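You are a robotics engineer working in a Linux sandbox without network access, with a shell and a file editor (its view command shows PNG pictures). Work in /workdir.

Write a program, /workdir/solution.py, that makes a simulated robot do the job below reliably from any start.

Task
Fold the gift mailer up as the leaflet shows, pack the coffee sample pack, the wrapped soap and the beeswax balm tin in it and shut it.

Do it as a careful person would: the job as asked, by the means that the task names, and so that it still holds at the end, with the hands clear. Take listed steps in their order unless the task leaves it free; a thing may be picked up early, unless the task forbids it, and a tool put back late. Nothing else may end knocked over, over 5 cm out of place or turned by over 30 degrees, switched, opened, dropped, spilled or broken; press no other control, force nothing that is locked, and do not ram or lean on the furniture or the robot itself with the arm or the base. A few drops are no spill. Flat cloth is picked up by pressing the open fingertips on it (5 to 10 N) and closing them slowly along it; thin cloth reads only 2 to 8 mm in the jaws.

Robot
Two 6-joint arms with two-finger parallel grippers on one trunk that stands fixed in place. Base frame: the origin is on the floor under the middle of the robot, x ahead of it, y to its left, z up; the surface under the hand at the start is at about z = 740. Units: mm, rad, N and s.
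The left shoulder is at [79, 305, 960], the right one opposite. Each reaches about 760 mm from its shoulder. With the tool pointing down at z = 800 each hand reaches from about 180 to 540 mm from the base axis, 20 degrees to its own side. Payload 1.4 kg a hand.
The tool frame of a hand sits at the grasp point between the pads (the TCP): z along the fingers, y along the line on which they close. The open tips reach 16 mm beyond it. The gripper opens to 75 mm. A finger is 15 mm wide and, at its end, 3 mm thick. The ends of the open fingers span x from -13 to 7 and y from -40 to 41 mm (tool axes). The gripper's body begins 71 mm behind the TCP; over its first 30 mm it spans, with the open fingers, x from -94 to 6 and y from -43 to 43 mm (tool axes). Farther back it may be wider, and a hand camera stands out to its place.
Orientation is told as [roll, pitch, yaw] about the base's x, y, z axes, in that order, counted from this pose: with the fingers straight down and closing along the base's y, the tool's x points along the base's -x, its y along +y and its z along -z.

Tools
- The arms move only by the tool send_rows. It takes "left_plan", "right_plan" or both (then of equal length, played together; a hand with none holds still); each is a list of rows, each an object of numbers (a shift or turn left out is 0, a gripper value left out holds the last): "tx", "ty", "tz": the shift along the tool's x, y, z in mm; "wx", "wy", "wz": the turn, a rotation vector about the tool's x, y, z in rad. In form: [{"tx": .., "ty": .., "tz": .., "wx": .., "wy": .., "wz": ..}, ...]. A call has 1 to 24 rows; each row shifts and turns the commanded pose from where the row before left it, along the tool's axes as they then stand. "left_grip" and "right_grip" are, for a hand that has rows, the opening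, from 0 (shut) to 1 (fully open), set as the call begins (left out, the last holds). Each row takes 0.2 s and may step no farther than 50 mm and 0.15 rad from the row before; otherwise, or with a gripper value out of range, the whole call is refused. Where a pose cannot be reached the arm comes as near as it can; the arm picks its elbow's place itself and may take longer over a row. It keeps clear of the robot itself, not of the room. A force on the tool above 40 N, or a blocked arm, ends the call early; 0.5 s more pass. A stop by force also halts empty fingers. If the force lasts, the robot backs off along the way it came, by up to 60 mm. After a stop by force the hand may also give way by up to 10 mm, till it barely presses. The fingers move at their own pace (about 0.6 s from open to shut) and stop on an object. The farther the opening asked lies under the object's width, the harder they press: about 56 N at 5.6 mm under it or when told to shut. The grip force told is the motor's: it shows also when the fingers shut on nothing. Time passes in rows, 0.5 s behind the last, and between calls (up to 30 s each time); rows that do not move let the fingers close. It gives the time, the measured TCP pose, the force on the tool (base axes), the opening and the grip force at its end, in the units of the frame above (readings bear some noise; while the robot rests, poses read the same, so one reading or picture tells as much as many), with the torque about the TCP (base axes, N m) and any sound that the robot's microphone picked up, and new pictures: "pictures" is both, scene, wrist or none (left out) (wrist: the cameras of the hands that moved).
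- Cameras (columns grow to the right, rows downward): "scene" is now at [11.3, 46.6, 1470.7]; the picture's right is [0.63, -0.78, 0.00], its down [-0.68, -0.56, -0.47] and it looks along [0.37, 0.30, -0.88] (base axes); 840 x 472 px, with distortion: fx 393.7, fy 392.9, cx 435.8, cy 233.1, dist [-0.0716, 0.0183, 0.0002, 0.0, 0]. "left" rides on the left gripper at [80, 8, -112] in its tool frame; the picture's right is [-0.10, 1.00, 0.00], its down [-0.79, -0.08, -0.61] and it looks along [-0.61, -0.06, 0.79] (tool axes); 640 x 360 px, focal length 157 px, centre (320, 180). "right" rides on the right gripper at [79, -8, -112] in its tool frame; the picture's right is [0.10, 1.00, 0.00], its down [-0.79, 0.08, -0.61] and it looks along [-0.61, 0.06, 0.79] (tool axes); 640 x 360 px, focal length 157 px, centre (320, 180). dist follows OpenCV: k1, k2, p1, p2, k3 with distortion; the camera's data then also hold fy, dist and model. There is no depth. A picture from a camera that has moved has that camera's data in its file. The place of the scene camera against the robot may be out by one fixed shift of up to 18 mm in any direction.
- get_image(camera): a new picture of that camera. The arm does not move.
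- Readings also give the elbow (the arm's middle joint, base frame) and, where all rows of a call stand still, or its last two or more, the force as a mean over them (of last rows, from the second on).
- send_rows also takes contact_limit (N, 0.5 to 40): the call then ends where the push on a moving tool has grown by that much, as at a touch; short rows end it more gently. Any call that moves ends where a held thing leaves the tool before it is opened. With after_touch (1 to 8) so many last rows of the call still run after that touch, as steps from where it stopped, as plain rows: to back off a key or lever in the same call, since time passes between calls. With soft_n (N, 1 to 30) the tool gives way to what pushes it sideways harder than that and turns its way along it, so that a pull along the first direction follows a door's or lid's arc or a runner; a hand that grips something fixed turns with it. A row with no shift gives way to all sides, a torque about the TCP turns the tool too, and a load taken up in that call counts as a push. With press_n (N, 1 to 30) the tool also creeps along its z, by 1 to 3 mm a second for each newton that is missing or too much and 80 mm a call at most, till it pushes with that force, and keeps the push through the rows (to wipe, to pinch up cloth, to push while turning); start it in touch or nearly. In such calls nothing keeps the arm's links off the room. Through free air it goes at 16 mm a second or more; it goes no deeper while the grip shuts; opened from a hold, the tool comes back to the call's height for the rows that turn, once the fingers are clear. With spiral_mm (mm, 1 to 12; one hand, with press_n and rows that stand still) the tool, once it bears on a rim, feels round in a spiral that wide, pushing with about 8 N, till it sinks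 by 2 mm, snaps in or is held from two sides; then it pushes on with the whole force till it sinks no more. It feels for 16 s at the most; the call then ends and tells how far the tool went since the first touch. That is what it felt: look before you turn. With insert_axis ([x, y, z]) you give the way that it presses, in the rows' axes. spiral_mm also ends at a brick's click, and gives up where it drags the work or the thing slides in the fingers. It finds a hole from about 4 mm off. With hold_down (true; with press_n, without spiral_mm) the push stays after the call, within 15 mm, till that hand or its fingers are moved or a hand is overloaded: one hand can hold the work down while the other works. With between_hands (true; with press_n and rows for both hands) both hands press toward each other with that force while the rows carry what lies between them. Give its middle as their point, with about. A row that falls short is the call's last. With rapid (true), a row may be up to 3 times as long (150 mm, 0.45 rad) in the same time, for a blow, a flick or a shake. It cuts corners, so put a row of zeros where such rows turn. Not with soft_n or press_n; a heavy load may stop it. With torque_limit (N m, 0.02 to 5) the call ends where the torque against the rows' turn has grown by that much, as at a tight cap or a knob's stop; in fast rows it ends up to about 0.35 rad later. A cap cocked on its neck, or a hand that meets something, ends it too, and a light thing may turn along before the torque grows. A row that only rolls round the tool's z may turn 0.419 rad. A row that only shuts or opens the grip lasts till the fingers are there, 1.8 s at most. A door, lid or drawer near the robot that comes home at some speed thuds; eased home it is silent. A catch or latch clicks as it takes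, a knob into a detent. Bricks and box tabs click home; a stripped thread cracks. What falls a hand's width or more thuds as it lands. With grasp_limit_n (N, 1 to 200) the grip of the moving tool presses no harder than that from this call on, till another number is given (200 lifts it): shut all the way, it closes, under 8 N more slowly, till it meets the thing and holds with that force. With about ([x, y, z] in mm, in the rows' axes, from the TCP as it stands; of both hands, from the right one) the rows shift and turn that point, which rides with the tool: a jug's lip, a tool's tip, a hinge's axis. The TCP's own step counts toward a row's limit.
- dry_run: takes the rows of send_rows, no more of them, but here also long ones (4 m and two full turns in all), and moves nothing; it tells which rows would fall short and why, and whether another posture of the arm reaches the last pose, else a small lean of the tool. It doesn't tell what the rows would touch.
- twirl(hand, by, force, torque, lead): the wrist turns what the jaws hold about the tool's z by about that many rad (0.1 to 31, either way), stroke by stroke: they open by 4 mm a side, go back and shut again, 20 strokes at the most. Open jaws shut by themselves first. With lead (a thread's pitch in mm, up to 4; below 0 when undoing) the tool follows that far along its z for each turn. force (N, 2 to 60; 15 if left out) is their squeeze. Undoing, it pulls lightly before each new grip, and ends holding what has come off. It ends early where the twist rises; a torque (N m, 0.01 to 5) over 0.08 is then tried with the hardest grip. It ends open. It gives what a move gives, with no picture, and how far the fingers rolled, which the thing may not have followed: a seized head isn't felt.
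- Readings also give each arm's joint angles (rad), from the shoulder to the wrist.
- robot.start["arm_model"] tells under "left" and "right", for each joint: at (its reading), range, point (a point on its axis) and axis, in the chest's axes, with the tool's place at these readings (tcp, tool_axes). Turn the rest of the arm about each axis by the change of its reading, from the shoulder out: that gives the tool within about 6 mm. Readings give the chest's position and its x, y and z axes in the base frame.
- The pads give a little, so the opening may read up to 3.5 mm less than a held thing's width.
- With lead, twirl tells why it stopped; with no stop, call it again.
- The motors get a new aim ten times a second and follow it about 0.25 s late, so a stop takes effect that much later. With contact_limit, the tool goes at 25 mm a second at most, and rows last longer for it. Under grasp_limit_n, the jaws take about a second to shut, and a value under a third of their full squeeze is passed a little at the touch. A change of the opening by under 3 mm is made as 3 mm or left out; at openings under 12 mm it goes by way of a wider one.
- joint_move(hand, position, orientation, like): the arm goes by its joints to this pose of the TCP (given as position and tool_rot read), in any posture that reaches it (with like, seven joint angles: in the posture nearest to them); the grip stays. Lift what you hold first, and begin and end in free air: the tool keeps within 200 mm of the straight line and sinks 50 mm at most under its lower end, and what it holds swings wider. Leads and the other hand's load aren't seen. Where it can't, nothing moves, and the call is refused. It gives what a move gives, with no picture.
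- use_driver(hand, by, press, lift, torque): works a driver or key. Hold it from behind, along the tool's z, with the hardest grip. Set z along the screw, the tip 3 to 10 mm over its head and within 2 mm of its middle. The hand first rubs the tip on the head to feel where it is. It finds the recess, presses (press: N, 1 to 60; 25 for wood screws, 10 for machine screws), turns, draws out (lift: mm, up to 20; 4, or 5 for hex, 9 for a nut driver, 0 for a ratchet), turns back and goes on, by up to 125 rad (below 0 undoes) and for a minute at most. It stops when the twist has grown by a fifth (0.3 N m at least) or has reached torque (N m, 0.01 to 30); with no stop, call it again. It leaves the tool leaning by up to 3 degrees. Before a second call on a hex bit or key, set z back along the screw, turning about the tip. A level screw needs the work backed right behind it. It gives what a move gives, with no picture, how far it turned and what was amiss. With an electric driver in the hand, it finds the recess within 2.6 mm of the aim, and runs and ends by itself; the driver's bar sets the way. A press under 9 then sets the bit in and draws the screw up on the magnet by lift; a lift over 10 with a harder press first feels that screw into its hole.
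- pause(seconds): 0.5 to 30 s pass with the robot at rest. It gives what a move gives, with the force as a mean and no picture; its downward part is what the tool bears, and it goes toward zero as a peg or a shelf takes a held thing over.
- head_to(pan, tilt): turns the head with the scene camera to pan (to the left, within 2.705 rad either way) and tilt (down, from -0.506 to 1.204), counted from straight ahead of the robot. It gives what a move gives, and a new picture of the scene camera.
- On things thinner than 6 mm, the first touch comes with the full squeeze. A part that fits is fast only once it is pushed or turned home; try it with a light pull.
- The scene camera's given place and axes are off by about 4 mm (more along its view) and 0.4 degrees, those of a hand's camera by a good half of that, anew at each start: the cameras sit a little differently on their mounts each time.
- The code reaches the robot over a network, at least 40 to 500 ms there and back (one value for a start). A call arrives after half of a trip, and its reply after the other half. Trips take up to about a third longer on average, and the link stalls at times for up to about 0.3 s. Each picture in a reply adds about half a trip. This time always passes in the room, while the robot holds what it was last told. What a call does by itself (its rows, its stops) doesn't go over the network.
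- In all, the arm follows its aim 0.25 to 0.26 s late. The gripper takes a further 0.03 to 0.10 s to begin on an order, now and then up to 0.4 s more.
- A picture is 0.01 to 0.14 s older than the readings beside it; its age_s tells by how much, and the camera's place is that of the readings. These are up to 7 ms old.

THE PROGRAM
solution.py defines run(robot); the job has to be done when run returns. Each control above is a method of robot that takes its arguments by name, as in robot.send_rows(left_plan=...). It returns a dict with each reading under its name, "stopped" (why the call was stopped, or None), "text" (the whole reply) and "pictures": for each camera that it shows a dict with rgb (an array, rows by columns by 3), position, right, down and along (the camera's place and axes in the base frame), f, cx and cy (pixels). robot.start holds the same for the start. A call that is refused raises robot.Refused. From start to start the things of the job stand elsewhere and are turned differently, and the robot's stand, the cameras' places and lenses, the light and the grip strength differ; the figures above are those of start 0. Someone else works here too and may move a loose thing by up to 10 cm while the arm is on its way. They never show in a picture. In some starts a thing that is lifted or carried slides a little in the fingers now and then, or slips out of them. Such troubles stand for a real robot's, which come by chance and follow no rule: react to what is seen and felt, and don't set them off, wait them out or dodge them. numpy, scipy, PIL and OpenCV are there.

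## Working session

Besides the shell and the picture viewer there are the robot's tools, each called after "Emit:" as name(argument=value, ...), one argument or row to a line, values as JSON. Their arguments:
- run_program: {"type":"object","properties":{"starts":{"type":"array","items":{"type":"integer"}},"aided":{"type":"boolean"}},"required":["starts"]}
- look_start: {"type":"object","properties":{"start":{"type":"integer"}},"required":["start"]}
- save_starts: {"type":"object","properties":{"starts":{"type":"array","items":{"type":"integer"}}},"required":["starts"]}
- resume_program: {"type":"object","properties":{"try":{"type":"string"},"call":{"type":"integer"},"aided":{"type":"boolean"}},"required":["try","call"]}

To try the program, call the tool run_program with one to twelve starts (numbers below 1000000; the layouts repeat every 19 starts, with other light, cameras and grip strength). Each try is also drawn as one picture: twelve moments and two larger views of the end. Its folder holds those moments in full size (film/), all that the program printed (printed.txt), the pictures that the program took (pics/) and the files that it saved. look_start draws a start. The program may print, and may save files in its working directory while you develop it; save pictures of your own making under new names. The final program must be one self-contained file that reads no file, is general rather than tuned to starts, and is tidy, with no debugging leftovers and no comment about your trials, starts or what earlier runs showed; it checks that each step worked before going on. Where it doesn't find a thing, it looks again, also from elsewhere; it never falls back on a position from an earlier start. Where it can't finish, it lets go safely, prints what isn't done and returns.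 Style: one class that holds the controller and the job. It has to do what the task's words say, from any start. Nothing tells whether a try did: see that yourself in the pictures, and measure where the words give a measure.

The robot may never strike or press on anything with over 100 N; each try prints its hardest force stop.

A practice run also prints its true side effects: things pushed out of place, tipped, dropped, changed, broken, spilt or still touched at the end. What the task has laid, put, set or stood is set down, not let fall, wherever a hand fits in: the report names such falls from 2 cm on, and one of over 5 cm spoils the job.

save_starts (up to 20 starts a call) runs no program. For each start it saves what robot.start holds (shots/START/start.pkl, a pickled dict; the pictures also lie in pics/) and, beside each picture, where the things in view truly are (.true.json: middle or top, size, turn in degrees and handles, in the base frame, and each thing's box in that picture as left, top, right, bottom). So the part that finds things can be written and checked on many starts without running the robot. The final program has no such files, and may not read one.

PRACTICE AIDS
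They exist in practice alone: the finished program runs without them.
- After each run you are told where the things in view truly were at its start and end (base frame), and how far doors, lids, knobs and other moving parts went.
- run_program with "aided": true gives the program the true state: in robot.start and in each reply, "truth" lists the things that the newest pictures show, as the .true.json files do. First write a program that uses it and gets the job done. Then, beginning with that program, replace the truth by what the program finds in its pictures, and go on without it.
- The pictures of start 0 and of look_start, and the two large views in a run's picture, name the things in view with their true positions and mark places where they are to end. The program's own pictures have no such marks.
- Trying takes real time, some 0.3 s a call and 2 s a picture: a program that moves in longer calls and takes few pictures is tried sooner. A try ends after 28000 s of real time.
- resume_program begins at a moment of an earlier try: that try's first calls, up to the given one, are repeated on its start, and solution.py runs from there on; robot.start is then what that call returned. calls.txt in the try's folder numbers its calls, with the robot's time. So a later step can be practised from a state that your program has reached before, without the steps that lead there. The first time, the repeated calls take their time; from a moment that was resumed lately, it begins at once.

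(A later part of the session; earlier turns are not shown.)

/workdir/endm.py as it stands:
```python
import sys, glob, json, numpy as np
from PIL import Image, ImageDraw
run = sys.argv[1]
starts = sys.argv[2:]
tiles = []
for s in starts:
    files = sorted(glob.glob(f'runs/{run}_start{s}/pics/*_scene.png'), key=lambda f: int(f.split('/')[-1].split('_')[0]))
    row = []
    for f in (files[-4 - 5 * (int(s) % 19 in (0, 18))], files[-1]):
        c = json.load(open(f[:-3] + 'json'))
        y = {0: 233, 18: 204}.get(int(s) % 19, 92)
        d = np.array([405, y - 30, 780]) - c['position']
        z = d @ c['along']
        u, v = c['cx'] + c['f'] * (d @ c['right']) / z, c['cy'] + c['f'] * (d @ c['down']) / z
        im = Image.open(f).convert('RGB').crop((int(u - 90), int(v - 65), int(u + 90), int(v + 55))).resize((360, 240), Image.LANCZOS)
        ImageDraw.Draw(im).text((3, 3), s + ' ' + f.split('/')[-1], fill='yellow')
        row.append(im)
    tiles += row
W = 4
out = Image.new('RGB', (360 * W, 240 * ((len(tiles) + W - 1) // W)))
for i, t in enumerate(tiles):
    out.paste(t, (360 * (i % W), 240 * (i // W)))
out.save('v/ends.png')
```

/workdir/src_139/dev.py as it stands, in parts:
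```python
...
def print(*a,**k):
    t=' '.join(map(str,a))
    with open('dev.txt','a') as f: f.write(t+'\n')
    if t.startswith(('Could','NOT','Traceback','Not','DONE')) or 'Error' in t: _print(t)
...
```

```bash
cd /workdir; cp solution_139.py solution.py; D=$(ls -d runs/14*_start7785 | tail -1); echo $D; cut -c1-170 $D/dev.txt
```

```text
runs/141_start7785
init [403.5 186.9 -92. ] {'tf': 24.8, 'lfe': 89.7, 'lbe': 80.4, 'llw': 1.3, 'low': 51.4, 'lwt': 37.7, 'liw': 70.8, 'rlw': -0.1, 'rwt': 0.1, 'riw': 0.0}
 survey 371 0.84 box [403. 187. -92.] err [-6.4 -2.   0.1] tf=25(44) lfe=90(58) lbe=80(59) llw=1(55) low=51(43) lwt=38(67) liw=71(54) rlw=-0(20) rwt=0(97) riw=0(62) 
 look 374 l 0.89 box [404. 187. -92.] err [-7.9 -2.  -0.8] bw=78(71) tf=25(43) lfe=90(58) lbe=80(59) llw=1(55) low=51(45) lwt=38(64) liw=71(54) rlw=-0(18)
 look 377 l 0.86 box [404. 187. -92.] err [-9.5 -1.9 -0.4] bw=78(71) tf=25(43) lfe=90(59) lbe=80(58) llw=1(56) low=51(46) lwt=38(63) liw=71(54) rlw=-0(18)
 look 380 r 0.78 box [403. 187. -92.] err [-9.7 -2.8  0.1] tf=25(43) lfe=90(59) lbe=80(58) llw=1(55) low=51(46) lwt=38(64) liw=71(53) rfe=90(60) rlw=-0(18) rwt=0(98) riw=
 look 383 r 0.68 box [403. 187. -92.] err [-7.6 -2.6  0.4] lfe=90(59) lbe=80(58) llw=1(54) low=51(46) lwt=38(64) liw=71(53) rfe=90(60) rbe=80(86) rlw=-0(17) rwt=0(98) riw
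 survey 387 0.86 box [403. 187. -92.] err [-9.  -0.9 -0. ] tf=25(43) lfe=90(60) lbe=80(58) llw=1(54) low=51(46) lwt=38(62) liw=71(53) rlw=-0(16) rwt=0(98) riw=0(60) 
 look 389 r 0.62 box [404. 187. -92.] err [-8.7 -1.1  0.3] bw=78(75) l=13(9) tf=25(43) llw=1(54) rfe=90(61) rbe=80(84) rlw=-0(15) rwt=0(99) riw=0(59)
  peek 401 l [-157.  -23.   87.] 49.6 r [62. 48. 91.] [398.8 185.2 -93. ]  bw=79 l=14 lfe=90 low=51 lwt=38 liw=71 llw=1
 look 402 l 0.91 box [399. 185. -93.] err [-13.9   2.3  -0.4] bw=79(86) l=14(2) tf=25(43) lfe=90(63) llw=1(54) low=51(48) lwt=38(60) liw=71(54) rfe=90(61) rbe=80(84) rlw=
  peek 405 l [-137.  -13.   49.] 49.6 r [61. 60. 91.] [398.8 185.2 -93. ]  bw=79 l=14 lfe=90 lbe=80 low=51 lwt=38 liw=71 llw=1
  peek 408 l [-134.  -12.   47.] 49.6 r [61. 60. 91.] [398.8 185.2 -93. ]  bw=79 l=14 lfe=90 lbe=80 low=51 lwt=38 liw=71 llw=1
  peek 411 l [-134.  -12.   47.] 49.6 r [61. 60. 91.] [398.8 185.2 -93. ]  bw=79 l=14 lfe=90 lbe=80 low=51 lwt=38 liw=71 llw=1
  peek 414 l [-74. -14.  49.] 50.0 r [61. 59. 92.] [398.1 184.8 -93. ]  fw=85 l=13 lfe=90 lbe=109 low=73 lwt=38 liw=77 llw=1
  peek 417 l [-66. -11.  45.] 46.8 r [61. 55. 92.] [398.6 185.  -92. ]  fw=85 l=5 lfe=90 lbe=136 low=84 lwt=23 liw=92 llw=1
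  peek 420 l [-66. -11.  45.] 46.8 r [61. 55. 92.] [399. 185. -92.]  fw=85 l=5 lfe=90 lbe=136 low=84 lwt=23 liw=92 llw=1
  peek 423 l [-59.   7.  44.] 41.3 r [66. 63. 92.] [415.1 179.1 -93. ]  fw=84 l=1 lfe=97 lbe=152 low=91 lwt=1 liw=112 llw=-5
  peek 426 l [-59.   7.  44.] 41.1 r [66. 64. 92.] [415.1 179.1 -93. ]  fw=84 l=1 lfe=98 lbe=151 low=91 lwt=1 liw=112 llw=-4
  peek 429 l [-58.  18.  43.] 37.7 r [69. 71. 92.] [423.7 176.  -95. ]  fw=84 l=2 lfe=115 lbe=150 low=92 lwt=-7 liw=119 llw=-5
  peek 432 l [-58.  18.  43.] 37.4 r [69. 71. 92.] [424. 176. -95.]  fw=84 l=2 lfe=114 lbe=148 low=92 lwt=-6 liw=119 llw=-5
  peek 435 l [-62.  20.  44.] 36.6 r [69. 71. 92.] [424.7 176.3 -95. ]  fw=84 l=2 lfe=113 lbe=146 low=92 lwt=-6 liw=119 llw=-5
  peek 438 l [-62.  20.  44.] 36.2 r [69. 71. 92.] [424.7 176.3 -95. ]  fw=84 l=2 lfe=112 lbe=144 low=92 lwt=-6 liw=119 llw=-5
  peek 441 l [-62.  20.  44.] 35.9 r [69. 71. 92.] [424.7 176.3 -95. ]  fw=84 l=2 lfe=111 lbe=143 low=92 lwt=-5 liw=119 llw=-5
!! 443 ['stopped in row 7 (left hand): the force on the tool passed its limit at 41 N (the readings are from after the ']
!! 444 ['stopped in row 12 (left hand): the held thing left the tool; the commanded pose is now the measured one']
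  peek 447 l [-81.  11.  12.] 9.4 r [63. 66. 92.] [420.2 182.9 -94. ]  fw=85 l=3 lfe=90 lbe=90 low=90 lwt=60 liw=119 llw=-2
!! 449 ['stopped in row 1 (left hand): the held thing left the tool; the commanded pose is now the measured one']
!! 450 ['stopped in row 3 (left hand): the held thing left the tool; the commanded pose is now the measured one']
  peek 453 l [-80.  13.  14.] 9.4 r [62. 66. 92.] [419.9 183.9 -94. ]  fw=84 l=4 lfe=90 lbe=90 low=90 lwt=60 liw=119 llw=-2
  peek 457 l [-80.   4.  20.] 14.5 r [61. 62. 92.] [412.8 184.8 -93. ] tilt 1 fw=84 l=4 lfe=90 lbe=90 low=90 lwt=55 liw=118 llw=-1
  peek 460 l [-82.   4.  21.] 14.5 r [61. 61. 92.] [412.8 184.8 -93. ] tilt 1 fw=84 l=4 lfe=90 lbe=90 low=90 lwt=55 liw=120 llw=-1
  peek 463 l [-83.   4.  21.] 14.5 r [61. 61. 92.] [412.8 184.8 -93. ] tilt 1 fw=84 l=4 lfe=90 lbe=90 low=90 lwt=55 liw=121 llw=-1
!! 464 ['stopped in row 3 (left hand): the held thing left the tool; the commanded pose is now the measured one']
  peek 468 l [-83.   2.  11.] 9.2 r [61. 65. 94.] [412.  185.  -93.4]  fw=84 bw=88 l=7 lfe=90 lbe=90 low=90 lwt=60 liw=119
!! 470 ['stopped in row 1 (left hand): the held thing left the tool; the commanded pose is now the measured one']
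  peek 473 l [-82.   5.  13.] 9.2 r [61. 66. 94.] [413.3 185.2 -93. ] tilt 1 fw=84 bw=88 l=6 lfe=90 lbe=90 low=90 lwt=60 liw=119
  peek 477 l [-82.  -1.  17.] 14.3 r [61. 65. 95.] [407.9 186.2 -92.8] tilt 1 fw=84 bw=85 l=11 lfe=90 lbe=90 low=90 lwt=55 liw=120
  peek 480 l [-84.   2.  19.] 14.3 r [60. 66. 96.] [409.1 187.5 -93.1] tilt 1 fw=84 bw=85 l=11 lfe=90 lbe=90 low=90 lwt=54 liw=121
  peek 483 l [-84.   2.  19.] 14.3 r [60. 66. 96.] [409.1 187.7 -93.1] tilt 1 fw=84 bw=85 l=11 lfe=90 lbe=90 low=90 lwt=54 liw=121
  peek 487 l [-84.   0.   8.] 9.2 r [61. 66. 94.] [409.  186.  -93.4]  fw=84 bw=85 l=10 lfe=90 lbe=90 low=90 lwt=60 liw=119
  peek 491 l [-83.   3.  10.] 9.2 r [61. 66. 94.] [409.1 186.5 -93.1]  fw=83 bw=85 l=10 lfe=90 lbe=90 low=90 lwt=61 liw=119
  peek 495 l [-83.  -0.  16.] 14.3 r [60. 65. 94.] [405.9 187.2 -92.8] tilt 2 fw=83 bw=85 l=12 lfe=90 lbe=90 low=90 lwt=55 liw=120
  peek 498 l [-83.   2.  18.] 14.3 r [60. 65. 95.] [406.8 187.8 -93. ] tilt 2 fw=83 l=12 lfe=90 lbe=90 low=90 lwt=54 liw=120 llw=-1
  peek 501 l [-83.   2.  18.] 14.3 r [60. 65. 95.] [407.1 187.8 -93. ] tilt 2 fw=83 l=12 lfe=90 lbe=90 low=90 lwt=54 liw=120 llw=-1
  peek 505 l [-83.  -3.   5.] 9.2 r [60. 64. 94.] [405.9 186.7 -92.7]  fw=83 bw=85 l=10 lfe=90 lbe=90 low=90 lwt=60 liw=119
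  peek 509 l [-82.   0.   8.] 9.2 r [60. 64. 94.] [406.  187.  -92.5]  fw=82 bw=85 l=10 lfe=90 lbe=90 low=90 lwt=61 liw=119
  peek 514 l [-149.  -60.  198.] 24.1 r [59. 61. 95.] [398.  188.5 -91.9] tilt 1 fw=82 bw=79 l=14 llw=-1
 survey 521 0.86 box [388. 189. -94.] err [-9.1  0.1 -0.2] tf=25(41) lfe=88(92) lbe=87(91) llw=-1(54) low=53(48) lwt=30(59) liw=78(54) rlw=-0(15) rwt=0(98) riw=0(60) 
DONE set()
```

```bash
cd /workdir; cmp solution.py solution_139.py; python - <<'E'
import glob,re
for f in sorted(glob.glob('runs/1[0-3]*/dev.txt')):
    L=open(f).read().split('\n');idx=[i for i,l in enumerate(L) if l.startswith('-- roll the left')]
    if not idx: continue
    v={}
    for l in L[:idx[0]]:
        if l.startswith(' survey'):
            v.pop('l',None)
            v.update(dict(re.findall(r' (fw|bw|l|lbe|lfe)=(-?\d+)',l)))
    print(f.split('/')[1].replace('_start',':'),*[f'{k}{v.get(k,"-")}' for k in('fw','bw','l','lbe')],'x',len(idx),end=' | ')
E
echo; sed -n '/def raise_walls/,/def fold_ears/p' src/g_fold.py
```

```text
102:10 fw84 bw79 l- lbe82 x 1 | 102:12 fw84 bw78 l- lbe85 x 1 | 102:13 fw84 bw79 l- lbe84 x 1 | 102:14 fw83 bw78 l- lbe83 x 1 | 102:7 fw85 bw77 l- lbe87 x 1 | 102:9 fw84 bw79 l- lbe85 x 1 | 104:0 fw85 bw78 l- lbe84 x 1 | 104:15 fw75 bw79 l- lbe- x 1 | 104:17 fw84 bw79 l- lbe83 x 1 | 104:18 fw84 bw78 l- lbe87 x 1 | 104:3 fw85 bw78 l- lbe- x 1 | 106:15 fw83 bw79 l- lbe84 x 1 | 108:11 fw86 bw78 l- lbe84 x 1 | 108:18 fw88 bw79 l- lbe88 x 1 | 108:2 fw86 bw78 l- lbe82 x 1 | 108:4 fw88 bw79 l- lbe85 x 1 | 108:6 fw86 bw78 l- lbe82 x 1 | 108:8 fw87 bw78 l- lbe85 x 1 | 109:19 fw86 bw78 l- lbe84 x 1 | 109:4 fw86 bw78 l- lbe84 x 1 | 109:6 fw85 bw78 l- lbe82 x 1 | 110:11 fw86 bw78 l- lbe87 x 1 | 110:19 fw86 bw78 l- lbe84 x 1 | 110:37 fw86 bw78 l- lbe- x 1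 | 111:20 fw85 bw78 l- lbe84 x 1 | 111:21 fw85 bw78 l- lbe83 x 2 | 111:22 fw85 bw78 l- lbe- x 1 | 111:24 fw86 bw78 l- lbe86 x 1 | 111:30 fw85 bw77 l- lbe82 x 1 | 111:38 fw86 bw78 l- lbe- x 1 | 113:199 fw85 bw79 l- lbe- x 1 | 113:203 fw85 bw78 l- lbe84 x 1 | 
    def raise_walls(self):
        """The right hand folds the front wall over and keeps it down while the left hand does so with the back wall."""
        def way(end, angle, radius, lean, push=0., height=0.):
            slant = np.interp(angle, (40, 70, 110, 134, 140), (40, 70, 92, 112, 130))     # the wall trails the fingertip's arc
            return arc(28, end, angle, radius) + height * UP, attitude(180, 0, end * lean), push * vec(0, -end * sin(slant), cos(slant))

        def front(*values):
            return [way(-1, *value) for value in values]

        def back(*values):
            return [way(1, *value) for value in values]

        holder = vec(-15, 10, CARD), attitude(180, -5, 35)
        self.hold('left', *holder)
        self.move('right', *front((3, 75, 45, 0, 70)), grip=0)
        self.look('right')
        self.steer('right', *way(-1, 3, 75, 45), step=25, within=2)
        self.steer('right', *way(-1, 6, 41, 48), step=15, within=3, most=1.5, tries=2)
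        point, tool, _ = way(-1, 141, 44, 60)
        if self.follow('right', functools.partial(way, -1),
                       [(6, 41, 48, .7), (30, 39, 56, 2.5), (60, 40, 68, 3.3), (100, 41, 74, 4), (118, 42, 74, 4.5),
                        (134, 46, 66, 5)]):
            self.move('right', *[(point, tool, (0, *force)) for force in ((5, -4.5), (4.5, -7), (3.5, -9.5))], step=10)
        if self.tip('right')[1] < -40 or self.tip('right')[2] < 6:
            raise Setback('the front wall does not fold over')
        self.expect('front wall', 140, 4)
        self.unhold('left', *holder)
        for ear in ('left front ear', 'right front ear'):
            self.expect(ear, -8, 5)
        self.move('left', *back((1, 218, 42, 0, 70)), grip=0)
        self.look('left', shift=4)
        self.steer('left', *way(1, 1, 218, 45), step=25, within=2)
        # The finger slides well under the tuck flap before it rises: an edge caught on its very tip would buckle the lid.
        self.move('left', *back((1.5, 177, 45), (10, 175, 45), (30, 173, 45, .5), (50, 170, 45, .7), (70, 165, 45, 1)),
                  step=25)
        self.wait(2)
        self.move('left', *back((50, 172, 45, .5), (30, 178, 50), (3, 170, 60)), step=25)
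        self.move('left', *back((4, 100, 60), (7, 42, 60, .5)), step=20)
        self.move('left', *back((25, 42, 60, 1.5), (40, 42, 60, 2.5)), step=15)
        if not self.follow('left', functools.partial(way, 1),
                           [(40, 42, 60, 2.5), (60, 42, 64, 3), (100, 42, 64, 4), (132, 42, 48, 5)]):
            raise Setback('the back wall does not fold over')
        self.move('left', *back((140, 42, 42, 8)), step=15)
        self.wait(8)
        self.move('left', *back((125, 42, 45, 3), (100, 42, 45, 1), (70, 42, 45), (55, 60, 45), (45, 120, 45)), step=25)
        self.move('right', *front((135, 42, 56, 4), (110, 43, 50, 1.5), (65, 43, 45), (65, 110, 45)), step=25)
        for crease, angle in (('front wall', 82), ('back wall', 78), ('left front ear', 0), ('right front ear', 0)):
            self.expect(crease, angle, 5)
        for crease in ('lid', 'tuck flap'):
            self.doubt(crease, 3)

    def fold_ears(self, side):
```

```bash
cd /workdir && cmp solution.py solution_139.py && echo same && wc solution.py && python lint.py; python endm.py 139 7600 7620 7641 7662 7682 7703 7724 7744 7764 7785 7806 7827; ls -la v/ends.png
```

```text
same
  1930  13582 108698 solution.py
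unused def __init__
unused def __getitem__
unused import numpy
[]
longest 136
-rw-r--r-- 1 agent agent 2187608 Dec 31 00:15 v/ends.png
```

View /workdir/v/ends.png

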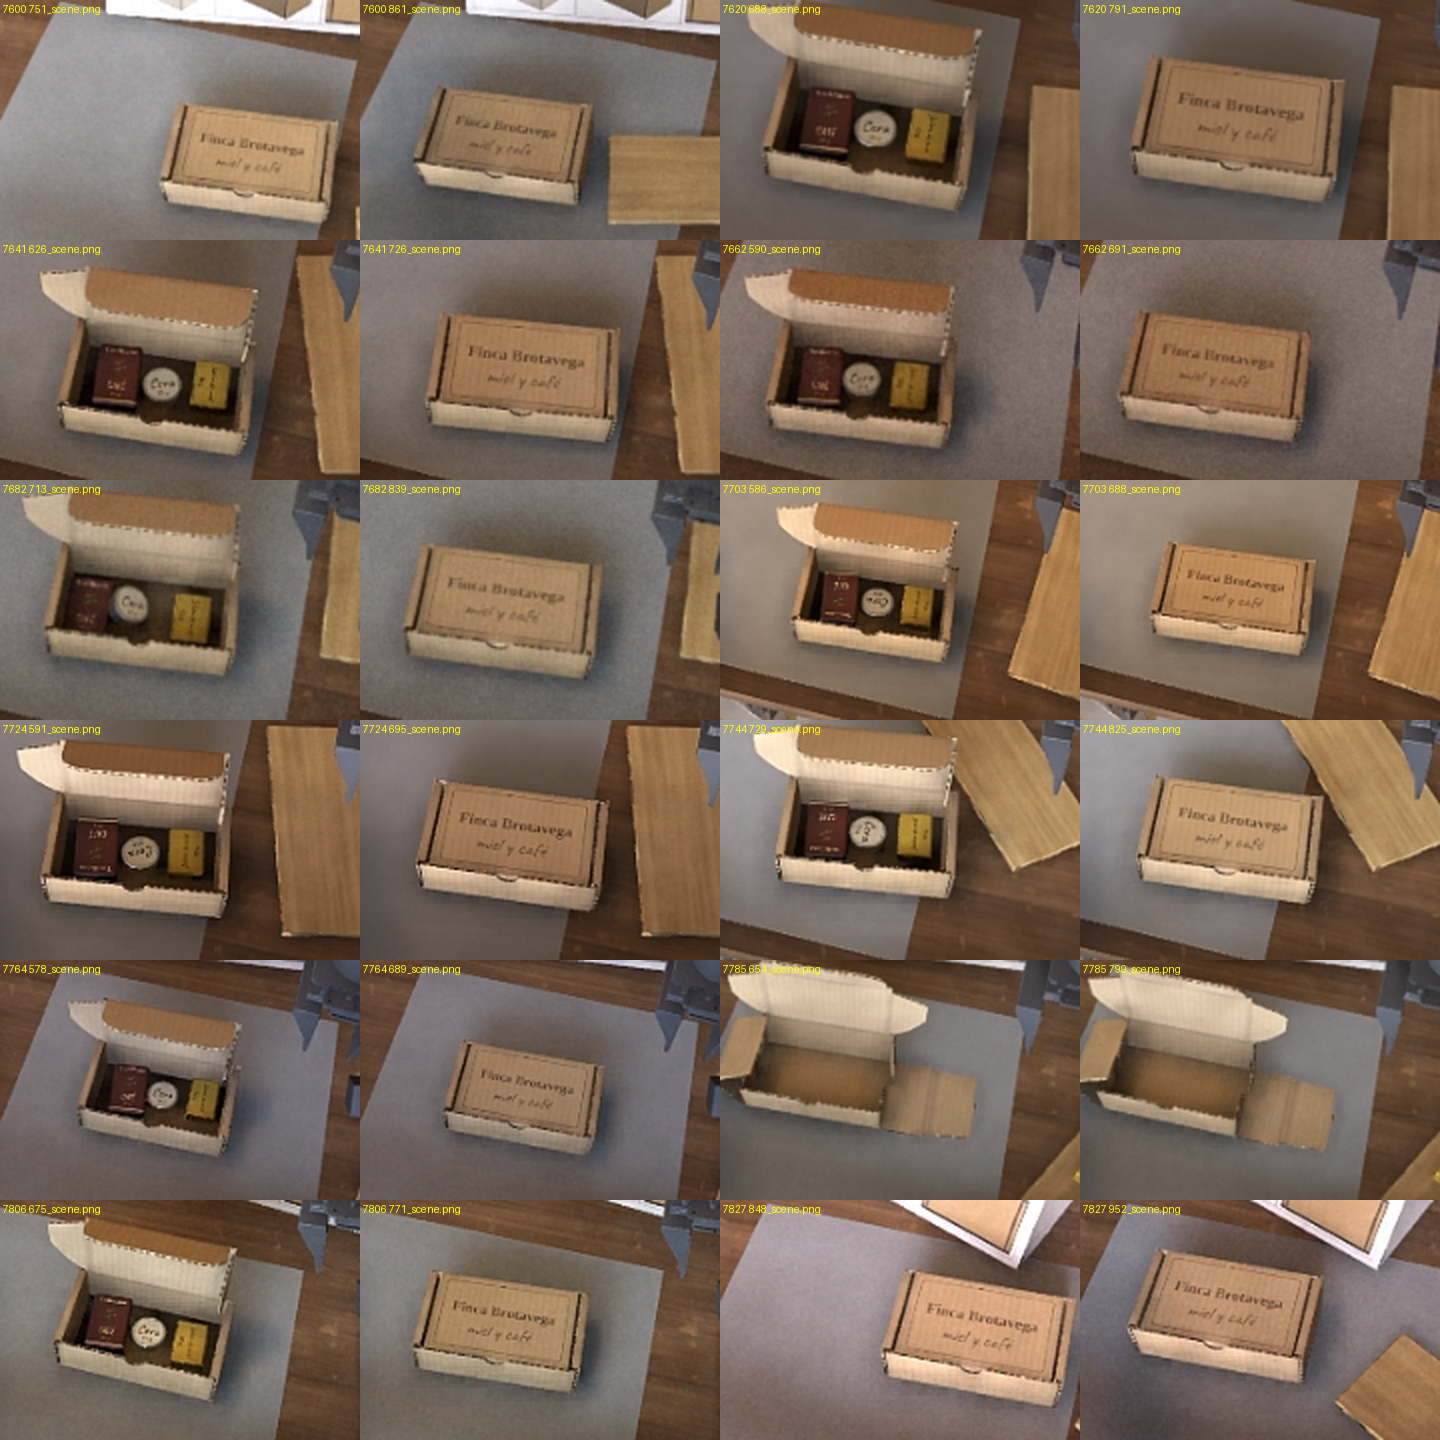

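```bash
cd /workdir && cat endm.py; ls -d */139_* 2>/dev/null | head -20; for s in 7600 7827; do d=$(ls -d */139_start$s); ls $d/pics | grep scene.png | tail -14 | tr '\n' ' '; echo; cat $d/printed.txt | tail -8; done
```

```text
import sys, glob, json, numpy as np
from PIL import Image, ImageDraw
run = sys.argv[1]
starts = sys.argv[2:]
tiles = []
for s in starts:
    files = sorted(glob.glob(f'runs/{run}_start{s}/pics/*_scene.png'), key=lambda f: int(f.split('/')[-1].split('_')[0]))
    row = []
    for f in (files[-4 - 5 * (int(s) % 19 in (0, 18))], files[-1]):
        c = json.load(open(f[:-3] + 'json'))
        y = {0: 233, 18: 204}.get(int(s) % 19, 92)
        d = np.array([405, y - 30, 780]) - c['position']
        z = d @ c['along']
        u, v = c['cx'] + c['f'] * (d @ c['right']) / z, c['cy'] + c['f'] * (d @ c['down']) / z
        im = Image.open(f).convert('RGB').crop((int(u - 90), int(v - 65), int(u + 90), int(v + 55))).resize((360, 240), Image.LANCZOS)
        ImageDraw.Draw(im).text((3, 3), s + ' ' + f.split('/')[-1], fill='yellow')
        row.append(im)
    tiles += row
W = 4
out = Image.new('RGB', (360 * W, 240 * ((len(tiles) + W - 1) // W)))
for i, t in enumerate(tiles):
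    out.paste(t, (360 * (i % W), 240 * (i // W)))
out.save('v/ends.png')
runs/139_start7600
runs/139_start7620
runs/139_start7641
runs/139_start7662
runs/139_start7682
runs/139_start7703
runs/139_start7724
runs/139_start7744
runs/139_start7764
runs/139_start7785
runs/139_start7806
runs/139_start7827
592_scene.png 629_scene.png 666_scene.png 701_scene.png 747_scene.png 751_scene.png 782_scene.png 784_scene.png 817_scene.png 819_scene.png 821_scene.png 851_scene.png 853_scene.png 861_scene.png 
The mailer is folded, packed and shut.
710_scene.png 746_scene.png 763_scene.png 796_scene.png 844_scene.png 848_scene.png 880_scene.png 882_scene.png 913_scene.png 915_scene.png 917_scene.png 941_scene.png 943_scene.png 952_scene.png 
The mailer is folded, packed and shut.
```

```bash
cd /workdir && grep -nE "truth|open\(|pickle|imwrite|\.save|debug|TODO|trial|\brun [0-9]|start [0-9]|earlier|aided" solution.py; echo ---; grep -nE "^class |^def |^import|^from" solution.py; echo ---; grep -n "print(" solution.py; echo ---; tail -90 solution.py
```

```text
---
2:import collections
3:import contextlib
4:import functools
5:import itertools
7:import cv2
8:import numpy as np
9:from scipy.spatial.transform import Rotation
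96:def vec(*v):
100:def level(points):
105:def solid(places, z=0.):
109:def unit(v):
113:def capped(v, most):
117:def sin(degrees):
121:def cos(degrees):
125:def rotation(axis, angle):
131:def turned(axis, degrees):
135:def rotvec(matrix):
139:def attitude(camera, lean_x=0., lean_y=0.):
145:def leaning(camera, lean):
150:def facing(side, outward, forward):
155:def hands(side):
160:def arc(x, end, angle, radius):
165:def panel_frames(angles):
177:def project(camera, points):
186:def onto(camera, points, height):
192:def peak(scores):
198:def mean_under(image, mask):
203:def overlay(ridges, points, directions, weights):
214:def rectangle(length, width):
219:def board_rim():
225:def paint(image, points, value):
230:def sampled(image, pixels):
241:class Setback(Exception):
245:class MailerJob:
1929:def run(robot):
---
971:    def footprint(self, angles=None, below=np.inf):
988:        room = self.clearance(poses, np.r_[self.footprint(), worksites])
993:        start, points = self['box'], self.footprint()
1020:            room, best_room = self.clearance(np.array([self['box'], goal]), np.r_[self.footprint(), worksites])
1207:            if self.clearance(poses, np.r_[self.footprint(angles, 40), worksites], ['board']).min() < 10:
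1216:        rooms = (self.clearance(self['box'] - offsets, self.footprint(), ['board']),
1242:            if self.clearance(self['box'] + aside * left + offsets, self.footprint(), ['board']).min() > 5:
1862:            print(f'Could not {what} this time: {setback}.')
1922:            print(f'Giving up: {setback}.')
1924:            print('Not done:', ', '.join(what for what, done, *_ in self.steps() if not done) + '.')
1926:            print('The mailer is folded, packed and shut.')
---
    def withdraw(self):
        """Puts back what the hands have picked up, lets go of whatever else they touch and takes them up and away."""
        for hand in HANDS:
            way_back = self.taken.pop(hand, None)
            with contextlib.suppress(*self.troubles):
                self.play({hand: [self.joints(hand)]}, step=15)
                if way_back and self.reading[hand + '_opening'] > 25:
                    self.move(hand, (vec(*self.tip(hand)[:2], 90), self.tool(hand)), step=15)
                    self.play({hand: way_back}, step=15)
            tip, tool = self.tip(hand), self.tool(hand)
            out = tip - 70 * tool[:, 2] + 10 * UP
            with contextlib.suppress(*self.troubles):
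                if self.reading[hand + '_opening'] > 1:         # the lightest pinch would lift the mailer
                    self.release(hand, 16)
                for point in (out, vec(*out[:2], max(out[2], 190))) * bool(tip[2] < 220):
                    self.move(hand, (point, tool), step=25)

    def attempt(self, what, action, *values):
        try:
            action(*values)
        except self.troubles as setback:
            print(f'Could not {what} this time: {setback}.')
            self.withdraw()

    def steps(self):
        """The steps in their order: what each is called, whether it is done, its stage, what does it, and the
        creases that it changes."""
        def step(what, done, stage, action, *values, creases=()):
            return what, done, stage, functools.partial(action, *values), creases

        walls = ['front wall', 'back wall']
        raised = min(self[wall] for wall in walls) > 68 or self['right front ear'] > 30
        yield step('make room', self.roomy, None, self.make_room)
        for name in self.goods:
            near = self['front wall'] > 11 or self.in_reach(name, 'right', 9) or not self.in_reach(name, 'left', -15)
            yield step(f'bring the {name} within reach', near, 'walls', self.fetch, name)
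        yield step('prise up the front wall', self['front wall'] > 11, 'walls', self.prise, 'front wall', -30,
                   creases=['front wall'])
        yield step('prise up the tuck flap', self['tuck flap'] > 13 or self['back wall'] > 20, 'walls', self.prise,
                   'tuck flap', -20, creases=['tuck flap'])
        yield step('raise the walls', raised, 'walls', self.raise_walls, creases=walls + ['lid'])
        for side, name in (1, 'right'), (-1, 'left'):
            ears = [f'{name} front ear', f'{name} back ear']
            done = min(self[ear] for ear in ears) > SET or self[f'{name} outer wall'] > 30
            yield step(f'fold in the {name} ears', done, 'sides', self.fold_ears, side, creases=ears)
        for side, name in (-1, 'left'), (1, 'right'):
            yield step(f'roll the {name} side wall', name in self.locked, 'sides', self.roll_side, side,
                       creases=[f'{name} {crease}' for crease in LOCKED])
        for name in GOODS:
            yield step(f'pack the {name}', name in self.packed, 'packing', self.pack, name)
        lowered = self['lid'] > 62
        creased = lowered or self['tuck flap'] > 60
        yield step('fold in the right wing', creased or self['right lid wing'] > 80, 'packing', self.fold_wing, 1,
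                   creases=['right lid wing'])
        yield step('crease the tuck flap', creased or self['left lid wing'] > 40, 'packing', self.crease_tuck,
                   creases=['tuck flap'])
        yield step('fold in the left wing', lowered or self['left lid wing'] > 80, 'packing', self.fold_wing, -1,
                   creases=['left lid wing'])
        yield step('shut the lid', self.home and self['lid'] > 84, 'packing', self.shut, creases=['lid', 'tuck flap'])
        yield step('put the board back', abs(self.displaced) < 20, None, self.put_board_back)
        yield step('press the lid home again', not self.jolted, None, self.press_again)

    def advance(self):
        """Works at the first step that is not done, and looks at what came of it. Tells whether there was one."""
        what, _, stage, action, creases = next((step for step in self.steps() if not step[1]), [None] * 5)
        if what:
            self.tries[what] += 1
            if self.tries[what] > 6:
                raise Setback(f'six tries to {what} have failed')
            if stage:
                self.bring(stage)
            self.attempt(what, action)
            self.survey(creases)
        return bool(what)

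    def work(self):
        try:
            self.get_ready()
            while self.advance():
                pass
        except self.troubles as setback:
            print(f'Giving up: {setback}.')
            self.withdraw()
            print('Not done:', ', '.join(what for what, done, *_ in self.steps() if not done) + '.')
        else:
            print('The mailer is folded, packed and shut.')


def run(robot):
    MailerJob(robot).work()
```

```bash
cd /workdir && python - <<'E'
from PIL import Image, ImageDraw
rows=[('7600',[592,629,666]),('7827',[710,746,763])]
out=Image.new('RGB',(3*560,2*315))
for r,(s,ns) in enumerate(rows):
    for c,n in enumerate(ns):
        im=Image.open(f'runs/139_start{s}/pics/{n}_scene.png').convert('RGB').crop((210,110,630,346)).resize((560,315),Image.LANCZOS)
        ImageDraw.Draw(im).text((3,3),f'{s} {n}',fill='yellow')
        out.paste(im,(560*c,315*r))
out.save('v/ends2.png')
E
```

```text
(no output)
```

View /workdir/v/ends2.png

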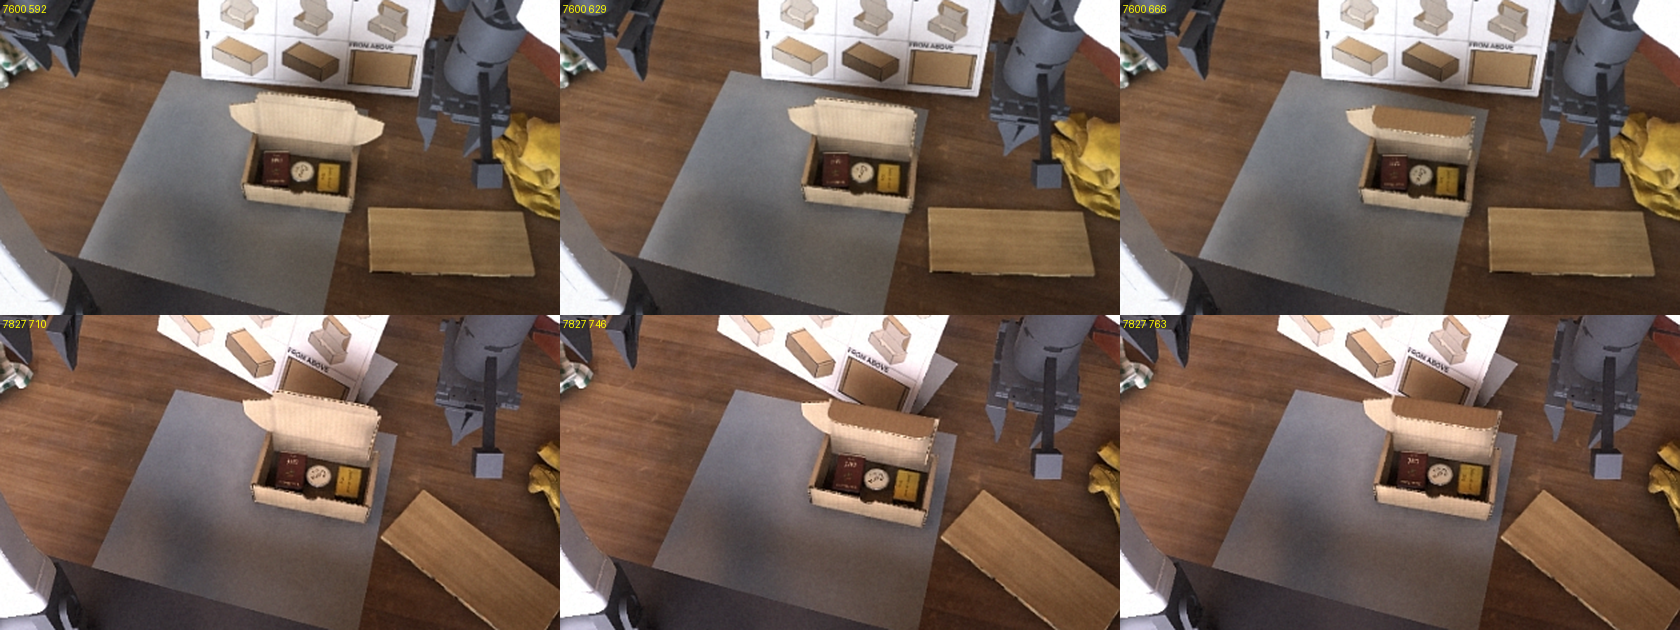

